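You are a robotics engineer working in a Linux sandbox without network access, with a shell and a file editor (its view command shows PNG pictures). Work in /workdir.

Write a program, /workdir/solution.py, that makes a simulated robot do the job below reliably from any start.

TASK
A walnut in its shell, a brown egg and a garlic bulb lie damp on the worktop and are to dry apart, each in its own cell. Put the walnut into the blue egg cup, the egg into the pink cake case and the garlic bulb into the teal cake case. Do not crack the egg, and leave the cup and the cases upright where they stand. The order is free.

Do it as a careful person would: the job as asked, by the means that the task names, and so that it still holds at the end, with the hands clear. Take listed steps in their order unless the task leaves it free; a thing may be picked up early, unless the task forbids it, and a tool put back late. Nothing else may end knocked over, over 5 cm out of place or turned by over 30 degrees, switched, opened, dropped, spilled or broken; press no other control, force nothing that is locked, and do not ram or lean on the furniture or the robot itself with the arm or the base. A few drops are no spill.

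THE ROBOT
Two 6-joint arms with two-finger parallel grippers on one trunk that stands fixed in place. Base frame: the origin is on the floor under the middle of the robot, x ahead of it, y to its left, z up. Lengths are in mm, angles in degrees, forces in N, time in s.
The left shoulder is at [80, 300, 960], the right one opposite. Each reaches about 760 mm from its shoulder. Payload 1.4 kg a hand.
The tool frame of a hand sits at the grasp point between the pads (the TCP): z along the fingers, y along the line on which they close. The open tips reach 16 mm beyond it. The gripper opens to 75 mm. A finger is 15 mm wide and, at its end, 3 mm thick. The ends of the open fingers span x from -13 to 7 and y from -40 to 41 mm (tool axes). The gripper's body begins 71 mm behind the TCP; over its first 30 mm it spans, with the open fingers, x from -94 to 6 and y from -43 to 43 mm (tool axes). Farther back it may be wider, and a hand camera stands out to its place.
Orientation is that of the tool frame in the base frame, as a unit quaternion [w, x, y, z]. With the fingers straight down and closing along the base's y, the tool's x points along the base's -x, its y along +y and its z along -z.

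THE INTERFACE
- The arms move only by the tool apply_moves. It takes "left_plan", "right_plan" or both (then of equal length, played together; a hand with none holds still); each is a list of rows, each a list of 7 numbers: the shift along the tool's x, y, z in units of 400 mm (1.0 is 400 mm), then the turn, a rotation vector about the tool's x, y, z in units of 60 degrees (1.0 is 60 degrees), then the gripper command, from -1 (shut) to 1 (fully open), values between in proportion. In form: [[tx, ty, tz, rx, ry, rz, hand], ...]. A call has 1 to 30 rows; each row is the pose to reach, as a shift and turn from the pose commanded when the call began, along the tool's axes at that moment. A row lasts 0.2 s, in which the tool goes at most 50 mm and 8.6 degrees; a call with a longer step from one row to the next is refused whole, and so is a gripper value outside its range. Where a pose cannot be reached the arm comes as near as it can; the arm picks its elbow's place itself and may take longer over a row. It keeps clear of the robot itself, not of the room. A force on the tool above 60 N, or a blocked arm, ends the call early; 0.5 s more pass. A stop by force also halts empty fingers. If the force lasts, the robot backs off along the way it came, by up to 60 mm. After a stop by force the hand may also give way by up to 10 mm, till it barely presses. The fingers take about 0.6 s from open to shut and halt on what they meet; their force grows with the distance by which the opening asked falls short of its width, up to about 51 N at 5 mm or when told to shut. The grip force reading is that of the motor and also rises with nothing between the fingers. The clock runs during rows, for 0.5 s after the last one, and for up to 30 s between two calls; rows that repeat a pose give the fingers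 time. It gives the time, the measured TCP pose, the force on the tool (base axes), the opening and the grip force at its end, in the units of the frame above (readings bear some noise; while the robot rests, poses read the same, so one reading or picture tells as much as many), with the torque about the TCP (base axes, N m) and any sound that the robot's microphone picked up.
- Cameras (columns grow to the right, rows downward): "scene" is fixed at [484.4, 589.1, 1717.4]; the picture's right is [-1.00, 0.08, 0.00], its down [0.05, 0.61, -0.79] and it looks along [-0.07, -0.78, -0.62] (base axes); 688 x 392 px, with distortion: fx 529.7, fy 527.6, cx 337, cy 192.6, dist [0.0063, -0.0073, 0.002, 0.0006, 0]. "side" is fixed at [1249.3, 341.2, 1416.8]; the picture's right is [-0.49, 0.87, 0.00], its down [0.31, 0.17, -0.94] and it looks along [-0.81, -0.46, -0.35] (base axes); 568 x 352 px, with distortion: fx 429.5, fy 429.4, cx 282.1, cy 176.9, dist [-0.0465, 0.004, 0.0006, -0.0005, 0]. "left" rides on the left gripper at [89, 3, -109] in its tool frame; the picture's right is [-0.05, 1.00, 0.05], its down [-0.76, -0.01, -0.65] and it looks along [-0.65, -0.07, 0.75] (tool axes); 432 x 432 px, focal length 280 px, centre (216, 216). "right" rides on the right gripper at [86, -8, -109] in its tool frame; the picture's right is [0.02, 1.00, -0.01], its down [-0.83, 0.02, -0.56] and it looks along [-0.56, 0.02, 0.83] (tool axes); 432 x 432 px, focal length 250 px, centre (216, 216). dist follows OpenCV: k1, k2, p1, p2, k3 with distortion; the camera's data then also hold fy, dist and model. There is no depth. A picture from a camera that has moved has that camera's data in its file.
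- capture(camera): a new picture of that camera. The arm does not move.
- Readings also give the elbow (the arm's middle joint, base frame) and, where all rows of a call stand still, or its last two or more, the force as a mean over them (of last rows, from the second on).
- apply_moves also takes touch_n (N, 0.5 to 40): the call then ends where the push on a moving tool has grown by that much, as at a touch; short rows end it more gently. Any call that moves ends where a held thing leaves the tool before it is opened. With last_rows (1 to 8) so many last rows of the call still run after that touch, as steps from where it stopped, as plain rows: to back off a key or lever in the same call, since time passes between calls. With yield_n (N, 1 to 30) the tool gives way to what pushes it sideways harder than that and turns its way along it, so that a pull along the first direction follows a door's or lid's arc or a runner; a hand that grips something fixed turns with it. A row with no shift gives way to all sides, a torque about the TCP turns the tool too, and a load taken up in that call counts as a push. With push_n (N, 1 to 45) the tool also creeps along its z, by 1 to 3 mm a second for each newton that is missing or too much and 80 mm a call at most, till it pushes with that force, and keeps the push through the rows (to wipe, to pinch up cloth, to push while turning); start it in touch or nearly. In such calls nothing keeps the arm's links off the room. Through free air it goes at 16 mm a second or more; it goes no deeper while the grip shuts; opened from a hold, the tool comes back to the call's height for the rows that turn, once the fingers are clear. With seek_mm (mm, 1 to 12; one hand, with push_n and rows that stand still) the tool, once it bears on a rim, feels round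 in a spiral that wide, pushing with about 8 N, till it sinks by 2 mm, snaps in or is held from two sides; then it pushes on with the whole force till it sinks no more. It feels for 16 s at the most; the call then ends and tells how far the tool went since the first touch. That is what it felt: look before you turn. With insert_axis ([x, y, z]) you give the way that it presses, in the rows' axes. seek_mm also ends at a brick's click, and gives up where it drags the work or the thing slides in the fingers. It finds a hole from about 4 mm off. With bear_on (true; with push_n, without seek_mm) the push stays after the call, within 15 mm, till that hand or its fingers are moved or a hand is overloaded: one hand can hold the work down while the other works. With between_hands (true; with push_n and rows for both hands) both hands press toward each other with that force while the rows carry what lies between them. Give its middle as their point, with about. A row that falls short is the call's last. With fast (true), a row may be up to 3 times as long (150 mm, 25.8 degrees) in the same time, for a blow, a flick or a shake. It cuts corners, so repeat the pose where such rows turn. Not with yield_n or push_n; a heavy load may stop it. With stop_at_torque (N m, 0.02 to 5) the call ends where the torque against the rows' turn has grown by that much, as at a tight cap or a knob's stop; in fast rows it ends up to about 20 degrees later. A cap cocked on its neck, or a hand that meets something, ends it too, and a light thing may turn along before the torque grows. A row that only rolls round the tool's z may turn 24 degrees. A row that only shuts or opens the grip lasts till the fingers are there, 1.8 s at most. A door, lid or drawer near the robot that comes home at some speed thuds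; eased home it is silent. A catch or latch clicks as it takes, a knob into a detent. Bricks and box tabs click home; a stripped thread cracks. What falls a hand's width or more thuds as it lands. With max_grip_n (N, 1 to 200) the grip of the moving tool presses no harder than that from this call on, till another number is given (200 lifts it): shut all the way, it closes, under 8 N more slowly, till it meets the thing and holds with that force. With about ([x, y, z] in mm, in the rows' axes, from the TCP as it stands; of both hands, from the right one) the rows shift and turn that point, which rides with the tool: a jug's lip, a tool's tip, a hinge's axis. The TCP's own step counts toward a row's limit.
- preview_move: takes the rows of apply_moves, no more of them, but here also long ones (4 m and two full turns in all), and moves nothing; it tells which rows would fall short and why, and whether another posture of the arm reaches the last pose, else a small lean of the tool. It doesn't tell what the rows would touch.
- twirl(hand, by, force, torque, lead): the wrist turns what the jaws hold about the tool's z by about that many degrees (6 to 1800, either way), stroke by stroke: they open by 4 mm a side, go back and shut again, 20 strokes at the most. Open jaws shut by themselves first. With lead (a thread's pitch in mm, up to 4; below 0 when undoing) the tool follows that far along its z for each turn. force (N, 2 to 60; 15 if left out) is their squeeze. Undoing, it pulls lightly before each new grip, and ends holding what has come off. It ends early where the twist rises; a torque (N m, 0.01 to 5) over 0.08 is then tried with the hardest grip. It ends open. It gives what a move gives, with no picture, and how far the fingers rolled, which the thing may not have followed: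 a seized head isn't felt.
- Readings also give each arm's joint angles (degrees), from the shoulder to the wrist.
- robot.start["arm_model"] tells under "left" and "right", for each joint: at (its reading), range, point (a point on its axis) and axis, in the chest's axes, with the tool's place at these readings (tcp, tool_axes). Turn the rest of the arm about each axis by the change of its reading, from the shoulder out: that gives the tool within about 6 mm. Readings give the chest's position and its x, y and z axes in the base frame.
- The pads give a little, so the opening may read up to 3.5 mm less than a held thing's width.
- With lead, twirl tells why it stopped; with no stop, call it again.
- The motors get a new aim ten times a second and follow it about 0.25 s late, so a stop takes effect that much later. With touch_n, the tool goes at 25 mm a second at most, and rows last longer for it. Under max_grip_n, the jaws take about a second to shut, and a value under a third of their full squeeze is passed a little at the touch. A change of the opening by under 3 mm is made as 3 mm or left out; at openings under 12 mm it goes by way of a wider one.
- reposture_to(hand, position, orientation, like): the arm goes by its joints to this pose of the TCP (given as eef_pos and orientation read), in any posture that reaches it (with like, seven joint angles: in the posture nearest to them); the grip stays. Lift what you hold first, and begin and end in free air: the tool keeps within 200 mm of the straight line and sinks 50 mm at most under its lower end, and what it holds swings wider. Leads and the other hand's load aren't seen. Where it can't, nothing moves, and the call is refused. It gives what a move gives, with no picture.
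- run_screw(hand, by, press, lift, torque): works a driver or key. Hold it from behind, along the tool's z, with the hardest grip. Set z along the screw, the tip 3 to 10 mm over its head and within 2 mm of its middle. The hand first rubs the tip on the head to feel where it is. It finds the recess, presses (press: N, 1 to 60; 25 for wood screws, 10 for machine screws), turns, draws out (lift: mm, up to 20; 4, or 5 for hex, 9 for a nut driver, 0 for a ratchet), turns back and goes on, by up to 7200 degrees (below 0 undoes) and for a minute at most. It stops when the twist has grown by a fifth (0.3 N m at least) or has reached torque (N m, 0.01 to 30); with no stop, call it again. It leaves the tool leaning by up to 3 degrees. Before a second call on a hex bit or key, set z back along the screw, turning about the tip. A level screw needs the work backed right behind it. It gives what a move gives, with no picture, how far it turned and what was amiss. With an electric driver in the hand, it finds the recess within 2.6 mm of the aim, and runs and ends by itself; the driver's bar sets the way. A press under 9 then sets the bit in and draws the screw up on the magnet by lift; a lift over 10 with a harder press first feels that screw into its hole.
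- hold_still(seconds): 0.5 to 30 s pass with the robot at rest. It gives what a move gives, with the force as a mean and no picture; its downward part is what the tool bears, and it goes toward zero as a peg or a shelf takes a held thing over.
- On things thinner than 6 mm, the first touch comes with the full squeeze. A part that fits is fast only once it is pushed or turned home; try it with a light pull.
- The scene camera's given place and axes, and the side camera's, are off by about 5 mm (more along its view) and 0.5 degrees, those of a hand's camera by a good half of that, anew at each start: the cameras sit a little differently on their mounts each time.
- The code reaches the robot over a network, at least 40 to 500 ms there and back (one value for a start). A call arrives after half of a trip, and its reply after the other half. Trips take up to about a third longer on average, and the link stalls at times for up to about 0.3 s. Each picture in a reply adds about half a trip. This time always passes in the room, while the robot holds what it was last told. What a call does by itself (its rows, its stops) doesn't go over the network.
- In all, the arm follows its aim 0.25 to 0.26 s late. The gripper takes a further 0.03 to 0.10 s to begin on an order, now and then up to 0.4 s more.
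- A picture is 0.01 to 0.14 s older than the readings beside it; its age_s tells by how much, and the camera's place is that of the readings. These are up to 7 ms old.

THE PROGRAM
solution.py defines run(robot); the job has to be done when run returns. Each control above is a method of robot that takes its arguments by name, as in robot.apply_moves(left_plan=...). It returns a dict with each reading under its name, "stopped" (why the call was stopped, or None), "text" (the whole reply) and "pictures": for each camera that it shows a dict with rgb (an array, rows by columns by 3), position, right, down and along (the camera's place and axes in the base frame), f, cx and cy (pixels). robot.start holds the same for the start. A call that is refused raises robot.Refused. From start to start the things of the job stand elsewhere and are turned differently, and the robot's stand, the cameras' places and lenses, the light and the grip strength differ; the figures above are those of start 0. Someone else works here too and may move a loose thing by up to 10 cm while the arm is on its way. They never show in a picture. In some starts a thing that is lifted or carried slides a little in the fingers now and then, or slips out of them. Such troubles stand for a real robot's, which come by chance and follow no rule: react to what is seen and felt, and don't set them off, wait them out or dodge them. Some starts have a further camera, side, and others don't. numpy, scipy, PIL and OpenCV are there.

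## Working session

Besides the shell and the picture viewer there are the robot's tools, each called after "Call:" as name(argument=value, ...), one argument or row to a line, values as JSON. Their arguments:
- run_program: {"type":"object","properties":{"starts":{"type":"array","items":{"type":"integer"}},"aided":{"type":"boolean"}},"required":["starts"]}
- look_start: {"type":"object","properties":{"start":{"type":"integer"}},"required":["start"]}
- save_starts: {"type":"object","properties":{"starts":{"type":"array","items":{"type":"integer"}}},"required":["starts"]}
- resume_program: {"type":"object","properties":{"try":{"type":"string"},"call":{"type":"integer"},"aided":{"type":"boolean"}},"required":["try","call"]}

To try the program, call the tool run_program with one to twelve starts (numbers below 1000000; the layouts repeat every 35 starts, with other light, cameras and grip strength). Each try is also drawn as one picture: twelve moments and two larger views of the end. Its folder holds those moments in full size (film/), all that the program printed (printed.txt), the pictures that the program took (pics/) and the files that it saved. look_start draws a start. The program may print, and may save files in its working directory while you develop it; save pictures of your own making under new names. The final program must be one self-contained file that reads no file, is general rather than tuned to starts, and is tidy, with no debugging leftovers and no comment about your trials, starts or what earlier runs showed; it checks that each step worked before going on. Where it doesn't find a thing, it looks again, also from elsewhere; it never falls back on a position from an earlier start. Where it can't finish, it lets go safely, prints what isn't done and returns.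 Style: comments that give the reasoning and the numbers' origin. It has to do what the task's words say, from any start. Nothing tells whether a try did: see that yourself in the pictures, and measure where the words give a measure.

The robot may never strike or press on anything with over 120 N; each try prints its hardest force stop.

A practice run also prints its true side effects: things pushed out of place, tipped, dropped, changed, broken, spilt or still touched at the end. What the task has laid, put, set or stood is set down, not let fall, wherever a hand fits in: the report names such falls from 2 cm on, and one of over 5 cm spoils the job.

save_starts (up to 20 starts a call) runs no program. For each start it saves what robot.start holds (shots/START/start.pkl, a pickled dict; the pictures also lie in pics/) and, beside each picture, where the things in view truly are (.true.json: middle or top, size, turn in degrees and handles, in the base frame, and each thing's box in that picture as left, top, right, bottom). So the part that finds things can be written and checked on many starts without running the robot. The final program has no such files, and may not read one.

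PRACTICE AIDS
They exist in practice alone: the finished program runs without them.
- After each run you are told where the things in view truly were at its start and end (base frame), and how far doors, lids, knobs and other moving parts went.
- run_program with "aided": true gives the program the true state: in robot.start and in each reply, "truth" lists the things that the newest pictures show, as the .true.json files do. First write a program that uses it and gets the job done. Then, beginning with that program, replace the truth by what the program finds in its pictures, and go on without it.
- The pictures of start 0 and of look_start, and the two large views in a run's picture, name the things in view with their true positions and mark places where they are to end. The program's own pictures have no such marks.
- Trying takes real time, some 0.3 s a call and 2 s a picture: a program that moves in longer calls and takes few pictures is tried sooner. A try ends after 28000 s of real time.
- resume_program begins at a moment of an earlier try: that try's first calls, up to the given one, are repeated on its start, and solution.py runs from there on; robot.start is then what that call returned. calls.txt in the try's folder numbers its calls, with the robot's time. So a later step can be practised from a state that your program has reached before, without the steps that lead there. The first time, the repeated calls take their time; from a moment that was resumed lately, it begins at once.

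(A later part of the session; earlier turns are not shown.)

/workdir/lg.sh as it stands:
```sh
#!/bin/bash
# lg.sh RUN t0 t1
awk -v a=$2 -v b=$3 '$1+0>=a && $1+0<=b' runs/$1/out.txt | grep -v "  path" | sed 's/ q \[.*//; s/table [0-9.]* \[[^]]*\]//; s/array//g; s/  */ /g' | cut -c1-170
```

Call:
run_program(
  starts=[0,35,2],
  aided=true,
)

```text
start 0: the program ran to its end; ended at 40 s after 36 calls; force stops 0; side effects: egg broken; picture: runs/011_start0/film.png
truly, at the start (base frame, mm): walnut middle [640.0, -82.0, 928.0], turned -165.0 degrees; egg cup middle [481.0, -35.0, 938.0], turned -4.0 degrees; egg middle [601.0, -220.0, 935.0], turned 159.0 degrees; silicone cake case middle [506.0, -311.0, 930.0], turned 67.0 degrees; garlic middle [570.0, -513.0, 934.0], turned 40.0 degrees; silicone cake case middle [669.0, -409.0, 930.0], turned -39.0 degrees; dishwasher program dial middle [308.0, -249.0, 781.0], turned to 0.0 degrees (shut 0.0, open 240.0); dishwasher power button middle [324.0, -150.0, 775.0], slid to -0.0 (shut 0.0, open 2.0); checked tea towel middle [380.0, 116.0, 604.0], its own corners [[389.0, 212.0, 358.0], [380.0, 20.0, 350.0], [379.0, 11.0, 534.0], [394.0, 209.0, 532.0]], 4% lying open; right sink cupboard door middle [459.0, 222.0, 505.0], turned to 0.0 degrees (shut 0.0, open 80.0); dishwasher door middle [348.0, -337.0, 472.0], turned to -0.0 degrees (shut 0.0, open 88.0)
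truly, at the end (base frame, mm): walnut middle [640.0, -82.0, 928.0], turned -165.0 degrees; egg cup middle [481.0, -35.0, 938.0], turned -4.0 degrees; egg middle [-18853.0, -364430.0, -59975.0], turned 159.0 degrees; silicone cake case middle [506.0, -311.0, 930.0], turned 67.0 degrees; garlic middle [570.0, -513.0, 934.0], turned 40.0 degrees; silicone cake case middle [669.0, -409.0, 930.0], turned -39.0 degrees; dishwasher program dial middle [308.0, -249.0, 781.0], turned to 0.0 degrees (shut 0.0, open 240.0); kitchen roll middle [906.0, -467.0, 1027.0], turned -107.0 degrees
truly, parts that move: dishwasher program dial turns from 0 (shut) to 240 (open) degrees: 0 at the start, 0 to 0 on the way, 0 at the end; dishwasher power button slides from 0 (shut) to 2 (open) mm: -0 at the start, -0 to -0 on the way, -0 at the end; right sink cupboard door turns from 0 (shut) to 80 (open) degrees: 0 at the start, 0 to 0 on the way, 0 at the end; dishwasher door turns from 0 (shut) to 88 (open) degrees: -0 at the start, -0 to -0 on the way, -0 at the end
grip 12 11.5 41.6 [[592.0, -222.0, 959.0]]
grip 15 11.9 41.6 [[592.0, -222.0, 959.0]]
grip 18 14.6 41.6 [[591.0, -222.0, 963.0]]
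grip 21 20.1 41.4 [[592.0, -222.0, 963.0]]
grip 24 25.0 41.4 [[592.0, -222.0, 963.0]]
grip 28 25.0 41.4 [[592.0, -222.0, 963.0]]
grip 32 30.5 41.4 [[592.0, -222.0, 963.0]]
grip 36 29.8 41.4 [[592.0, -222.0, 963.0]]
line 1219, in run
    try: _run(_R(robot))
         ~~~~^^^^^^^^^^^
  File "solution.py", line 1153, in run
    Job(robot).work()
    ~~~~~~~~~~~~~~~^^
  File "solution.py", line 1238, in _work
    arm.play([arm.command]*4,max_grip_n=f);print('grip',f,_S['r']['right_gripper_force'],arm.width,egg())
    ~~~~~~~~^^^^^^^^^^^^^^^^^^^^^^^^^^^^^^
  File "solution.py", line 858, in play
    raise Setback(f"the {self.hand} arm stopped: {reply['stopped']}")
<run_path>.Setback: the right arm stopped: stopped in row 2 (right hand): the held thing left the tool; the commanded pose is now the measured one

start 35: the program ran to its end; ended at 57 s after 38 calls; force stops 0; side effects: egg broken; picture: runs/011_start35/film.png
truly, at the start (base frame, mm): walnut middle [640.0, -82.0, 928.0], turned -165.0 degrees; egg cup middle [481.0, -35.0, 938.0], turned -4.0 degrees; egg middle [601.0, -220.0, 935.0], turned 159.0 degrees; silicone cake case middle [506.0, -311.0, 930.0], turned 67.0 degrees; garlic middle [570.0, -513.0, 934.0], turned 40.0 degrees; silicone cake case middle [669.0, -409.0, 930.0], turned -39.0 degrees; dishwasher program dial middle [308.0, -249.0, 781.0], turned to 0.0 degrees (shut 0.0, open 240.0); dishwasher power button middle [324.0, -150.0, 775.0], slid to -0.0 (shut 0.0, open 2.0); checked tea towel middle [380.0, 116.0, 604.0], its own corners [[389.0, 212.0, 358.0], [380.0, 20.0, 350.0], [379.0, 11.0, 534.0], [394.0, 209.0, 532.0]], 4% lying open; dishwasher door middle [348.0, -337.0, 472.0], turned to -0.0 degrees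 (shut 0.0, open 88.0); right sink cupboard door middle [459.0, 222.0, 505.0], turned to 0.0 degrees (shut 0.0, open 80.0)
truly, at the end (base frame, mm): walnut middle [640.0, -82.0, 928.0], turned -165.0 degrees; egg cup middle [481.0, -35.0, 938.0], turned -4.0 degrees; egg middle [-18853.0, -364430.0, -59975.0], turned 159.0 degrees; silicone cake case middle [506.0, -312.0, 930.0], turned 67.0 degrees; garlic middle [570.0, -513.0, 934.0], turned 40.0 degrees; silicone cake case middle [669.0, -409.0, 930.0], turned -39.0 degrees; kitchen roll middle [906.0, -467.0, 1027.0], turned -107.0 degrees
truly, parts that move: dishwasher program dial turns from 0 (shut) to 240 (open) degrees: 0 at the start, 0 to 0 on the way, 0 at the end; dishwasher power button slides from 0 (shut) to 2 (open) mm: -0 at the start, -0 to -0 on the way, -0 at the end; dishwasher door turns from 0 (shut) to 88 (open) degrees: -0 at the start, -0 to -0 on the way, -0 at the end; right sink cupboard door turns from 0 (shut) to 80 (open) degrees: 0 at the start, 0 to 0 on the way, 0 at the end
grip 12 10.8 41.5 [[589.0, -223.0, 954.0]]
grip 15 14.9 41.5 [[590.0, -223.0, 954.0]]
grip 18 14.4 41.5 [[590.0, -223.0, 954.0]]
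grip 21 19.5 41.5 [[590.0, -223.0, 960.0]]
grip 24 19.5 41.5 [[590.0, -223.0, 960.0]]
grip 28 24.9 41.1 [[590.0, -223.0, 956.0]]
grip 32 31.3 41.1 [[590.0, -223.0, 956.0]]
grip 36 30.2 41.1 [[590.0, -223.0, 956.0]]
line 1219, in run
    try: _run(_R(robot))
         ~~~~^^^^^^^^^^^
  File "solution.py", line 1153, in run
    Job(robot).work()
    ~~~~~~~~~~~~~~~^^
  File "solution.py", line 1238, in _work
    arm.play([arm.command]*4,max_grip_n=f);print('grip',f,_S['r']['right_gripper_force'],arm.width,egg())
    ~~~~~~~~^^^^^^^^^^^^^^^^^^^^^^^^^^^^^^
  File "solution.py", line 858, in play
    raise Setback(f"the {self.hand} arm stopped: {reply['stopped']}")
<run_path>.Setback: the right arm stopped: stopped in row 2 (right hand): the held thing left the tool; the commanded pose is now the measured one

start 2: the program ran to its end; ended at 55 s after 58 calls; force stops 0; side effects: egg broken; picture: runs/011_start2/film.png
truly, at the start (base frame, mm): walnut middle [630.0, -57.0, 923.0], turned 133.0 degrees; egg cup middle [562.0, 90.0, 932.0], turned -149.0 degrees; egg middle [597.0, -162.0, 930.0], turned -159.0 degrees; silicone cake case middle [411.0, -131.0, 925.0], turned 107.0 degrees; garlic middle [542.0, -346.0, 929.0], turned -128.0 degrees; silicone cake case middle [670.0, -327.0, 925.0], turned 157.0 degrees; dishwasher start button middle [274.0, -357.0, 770.0], slid to -0.0 (shut 0.0, open 2.0); dishwasher program dial middle [255.0, -108.0, 776.0], turned to 0.0 degrees (shut 0.0, open 240.0); checked tea towel middle [260.0, 249.0, 599.0], its own corners [[240.0, 344.0, 353.0], [292.0, 159.0, 345.0], [291.0, 148.0, 529.0], [247.0, 341.0, 527.0]], 4% lying open; dishwasher door middle [305.0, -191.0, 467.0], turned to -0.0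 degrees (shut 0.0, open 88.0); right sink cupboard door middle [304.0, 372.0, 500.0], turned to 10.6 degrees (shut 0.0, open 80.0)
truly, at the end (base frame, mm): walnut middle [630.0, -57.0, 923.0], turned 133.0 degrees; egg cup middle [562.0, 90.0, 932.0], turned -149.0 degrees; egg middle [22372.0, -364129.0, -59982.0], turned -166.0 degrees; silicone cake case middle [411.0, -131.0, 925.0], turned 107.0 degrees; garlic middle [542.0, -346.0, 929.0], turned -128.0 degrees; silicone cake case middle [670.0, -327.0, 925.0], turned 157.0 degrees; green tea jar middle [788.0, -370.0, 967.0], turned -88.0 degrees; kitchen roll middle [843.0, -271.0, 1022.0], turned -129.0 degrees; dishwasher program dial middle [255.0, -108.0, 776.0], turned to 0.0 degrees (shut 0.0, open 240.0); cocoa nibs jar middle [815.0, -461.0, 979.0], turned -64.0 degrees; checked tea towel middle [260.0, 249.0, 599.0], its own corners [[240.0, 344.0, 353.0], [292.0, 159.0, 345.0], [291.0, 148.0, 529.0], [247.0, 341.0, 527.0]], 4% lying open
truly, parts that move: dishwasher start button slides from 0 (shut) to 2 (open) mm: -0 at the start, -0 to -0 on the way, -0 at the end; dishwasher program dial turns from 0 (shut) to 240 (open) degrees: 0 at the start, 0 to 0 on the way, 0 at the end; dishwasher door turns from 0 (shut) to 88 (open) degrees: -0 at the start, -0 to -0 on the way, -0 at the end; right sink cupboard door turns from 0 (shut) to 80 (open) degrees: 10.6 at the start, 10.6 to 10.6 on the way, 10.6 at the end
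drop 24.5 [[581.0, -171.0, 930.0]]
drop 27.5 [[22372.0, -364129.0, -59982.0]]
```

```bash
cd /workdir && for r in 010_start31:walnut 010_start14:walnut 010_start10:egg 010_start23:egg; do d=${r%:*}; t=$(grep "PLAN grasp ${r#*:}" runs/$d/out.txt | tail -1 | cut -d' ' -f1); echo $d; ./lg.sh $d $t $((t+32)) | grep -v VIEW | awk '/PLAN release/{exit} {print}'; done; ./lg.sh 010_start31 103 124 | grep -v "scene\|side"
```

```text
010_start31
80 PLAN grasp walnut right r 737 [ 11.7 64.4 -42.6 2.8 0. 10.2] slope -38 w 34.1 strain [0.] gaps [-1.6 27.8]
81 settle err [-1.9 0.9 -1.4] Fz -2.0 
83 settle err [-1.2 -0.1 2.1] Fz -1.1 
90 settle err [0.7 0. 7.1] Fz 8.2 
96 settle err [ 0.9 0.5 11.3] Fz 7.3 
99 fingers (0,) 25.2 13.2 tcp [757.4 -74.8 24.9] lnut@779,-71,14/0
106 settle err [-0.9 0.8 4. ] Fz -1.7 lnut@770,-71,40/2
106 load [6.7 0. 6.4] 25.0
010_start14
81 PLAN grasp walnut right r 715 [-9. 57.9 31.6 1.5 0. 11. ] slope 26 w 34.6 strain [0.] gaps [ 0.3 45.2]
82 settle err [-3. 1. 1.6] Fz -1.8 
84 settle err [-0.5 -1.9 2. ] Fz -0.4 
86 settle err [-0.9 -1.4 2.7] Fz -0.6 
91 settle err [ 0.2 -0.8 5. ] Fz 3.6 
94 fingers (0,) 29.8 13.2 tcp [728.9 -58.2 22.5] lnut@738,-58,14/1
96 settle err [-1.8 -0.9 0.2] Fz 1.1 lnut@725,-61,35/1
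96 load [ 3.7 -0. 9.4] 29.5
010_start10
137 PLAN grasp egg right r 725 [ 9.2 61.9 -32.1 1.3 0. 8.8] slope -28 w 46.0 strain [0.] gaps [ 2. 64.5]
138 settle err [-1.8 0.9 0.6] Fz -2.4 
140 settle err [-0.8 1.4 3.1] Fz 0.2 
145 settle err [ 0. -0.1 4.8] Fz 2.4 
152 settle err [3.4 0.6 9.3] Fz 1.4 
155 fingers (0,) 39.1 11.0 tcp [ 774.9 -191.9 28.4] egg@794,-185,20/11
159 settle err [-1.2 -1.3 0. ] Fz -1.8 egg@785,-189,42/11
159 load [-1.5 0. 10.7] 39.1
010_start23
96 PLAN grasp egg right r 730 [ 11.9 63.2 -35.5 3. 0. 8.5] slope -31 w 48.7 strain [0.] gaps [ 0.7 63.3]
98 settle err [-3.7 1.6 0.3] Fz 1.9 
100 settle err [-0.5 -0. 0.9] Fz -2.4 
102 settle err [-1.1 -0.7 3.3] Fz 0.2 
109 settle err [-0.1 0.3 4.2] Fz 5.7 
112 fingers (0,) 41.9 13.3 tcp [755.1 -92.5 25.4] egg@766,-88,20/6
118 settle err [-0.5 -0.8 -1.9] Fz -2.8 egg@759,-90,38/6
118 load [1. 0. 8.6] 42.1
106 settle err [-0.9 0.8 4. ] Fz -1.7 lnut@770,-71,40/2
106 load [6.7 0. 6.4] 25.0
106 VIEW 28 right ...... 
106 PLAN release blue cup right r 554 [ 0.1 61. 0. 13.6 0.2] slope 0 w 30.0 strain [0.] gaps [25.3 1.5]
110 load [ 5.8 0. 10.3] 25.0
110 VIEW 29 right .b.... lnut@467,82,80/38
110 PLAN release blue cup right r 555 [ 0.8 39.8 -0.2 13.9 0.1] slope 0 w 30.0 strain [0.] gaps [47.7 1.2]
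114 settle err [-0.4 -0.5 0.7] Fz -5.7 lnut@474,90,66/40
114 load [ 6.2 0. 12.2] 25.0
114 VIEW 30 right .b.... lnut@474,90,67/40
116 settle err [ 0.7 -0.1 0.9] Fz 1.0 lnut@475,94,54/40 cup@473,94,24/0
117 fingers (29.8,) 29.8 0.0 tcp [457.8 80.8 65.7] lnut@474,94,38/33
119 settle err [ 1.7 1.9 -7.3] Fz 0.0 
119 VIEW 31 right ...... 
119 FILLED right walnut True 0.95
123 END
```

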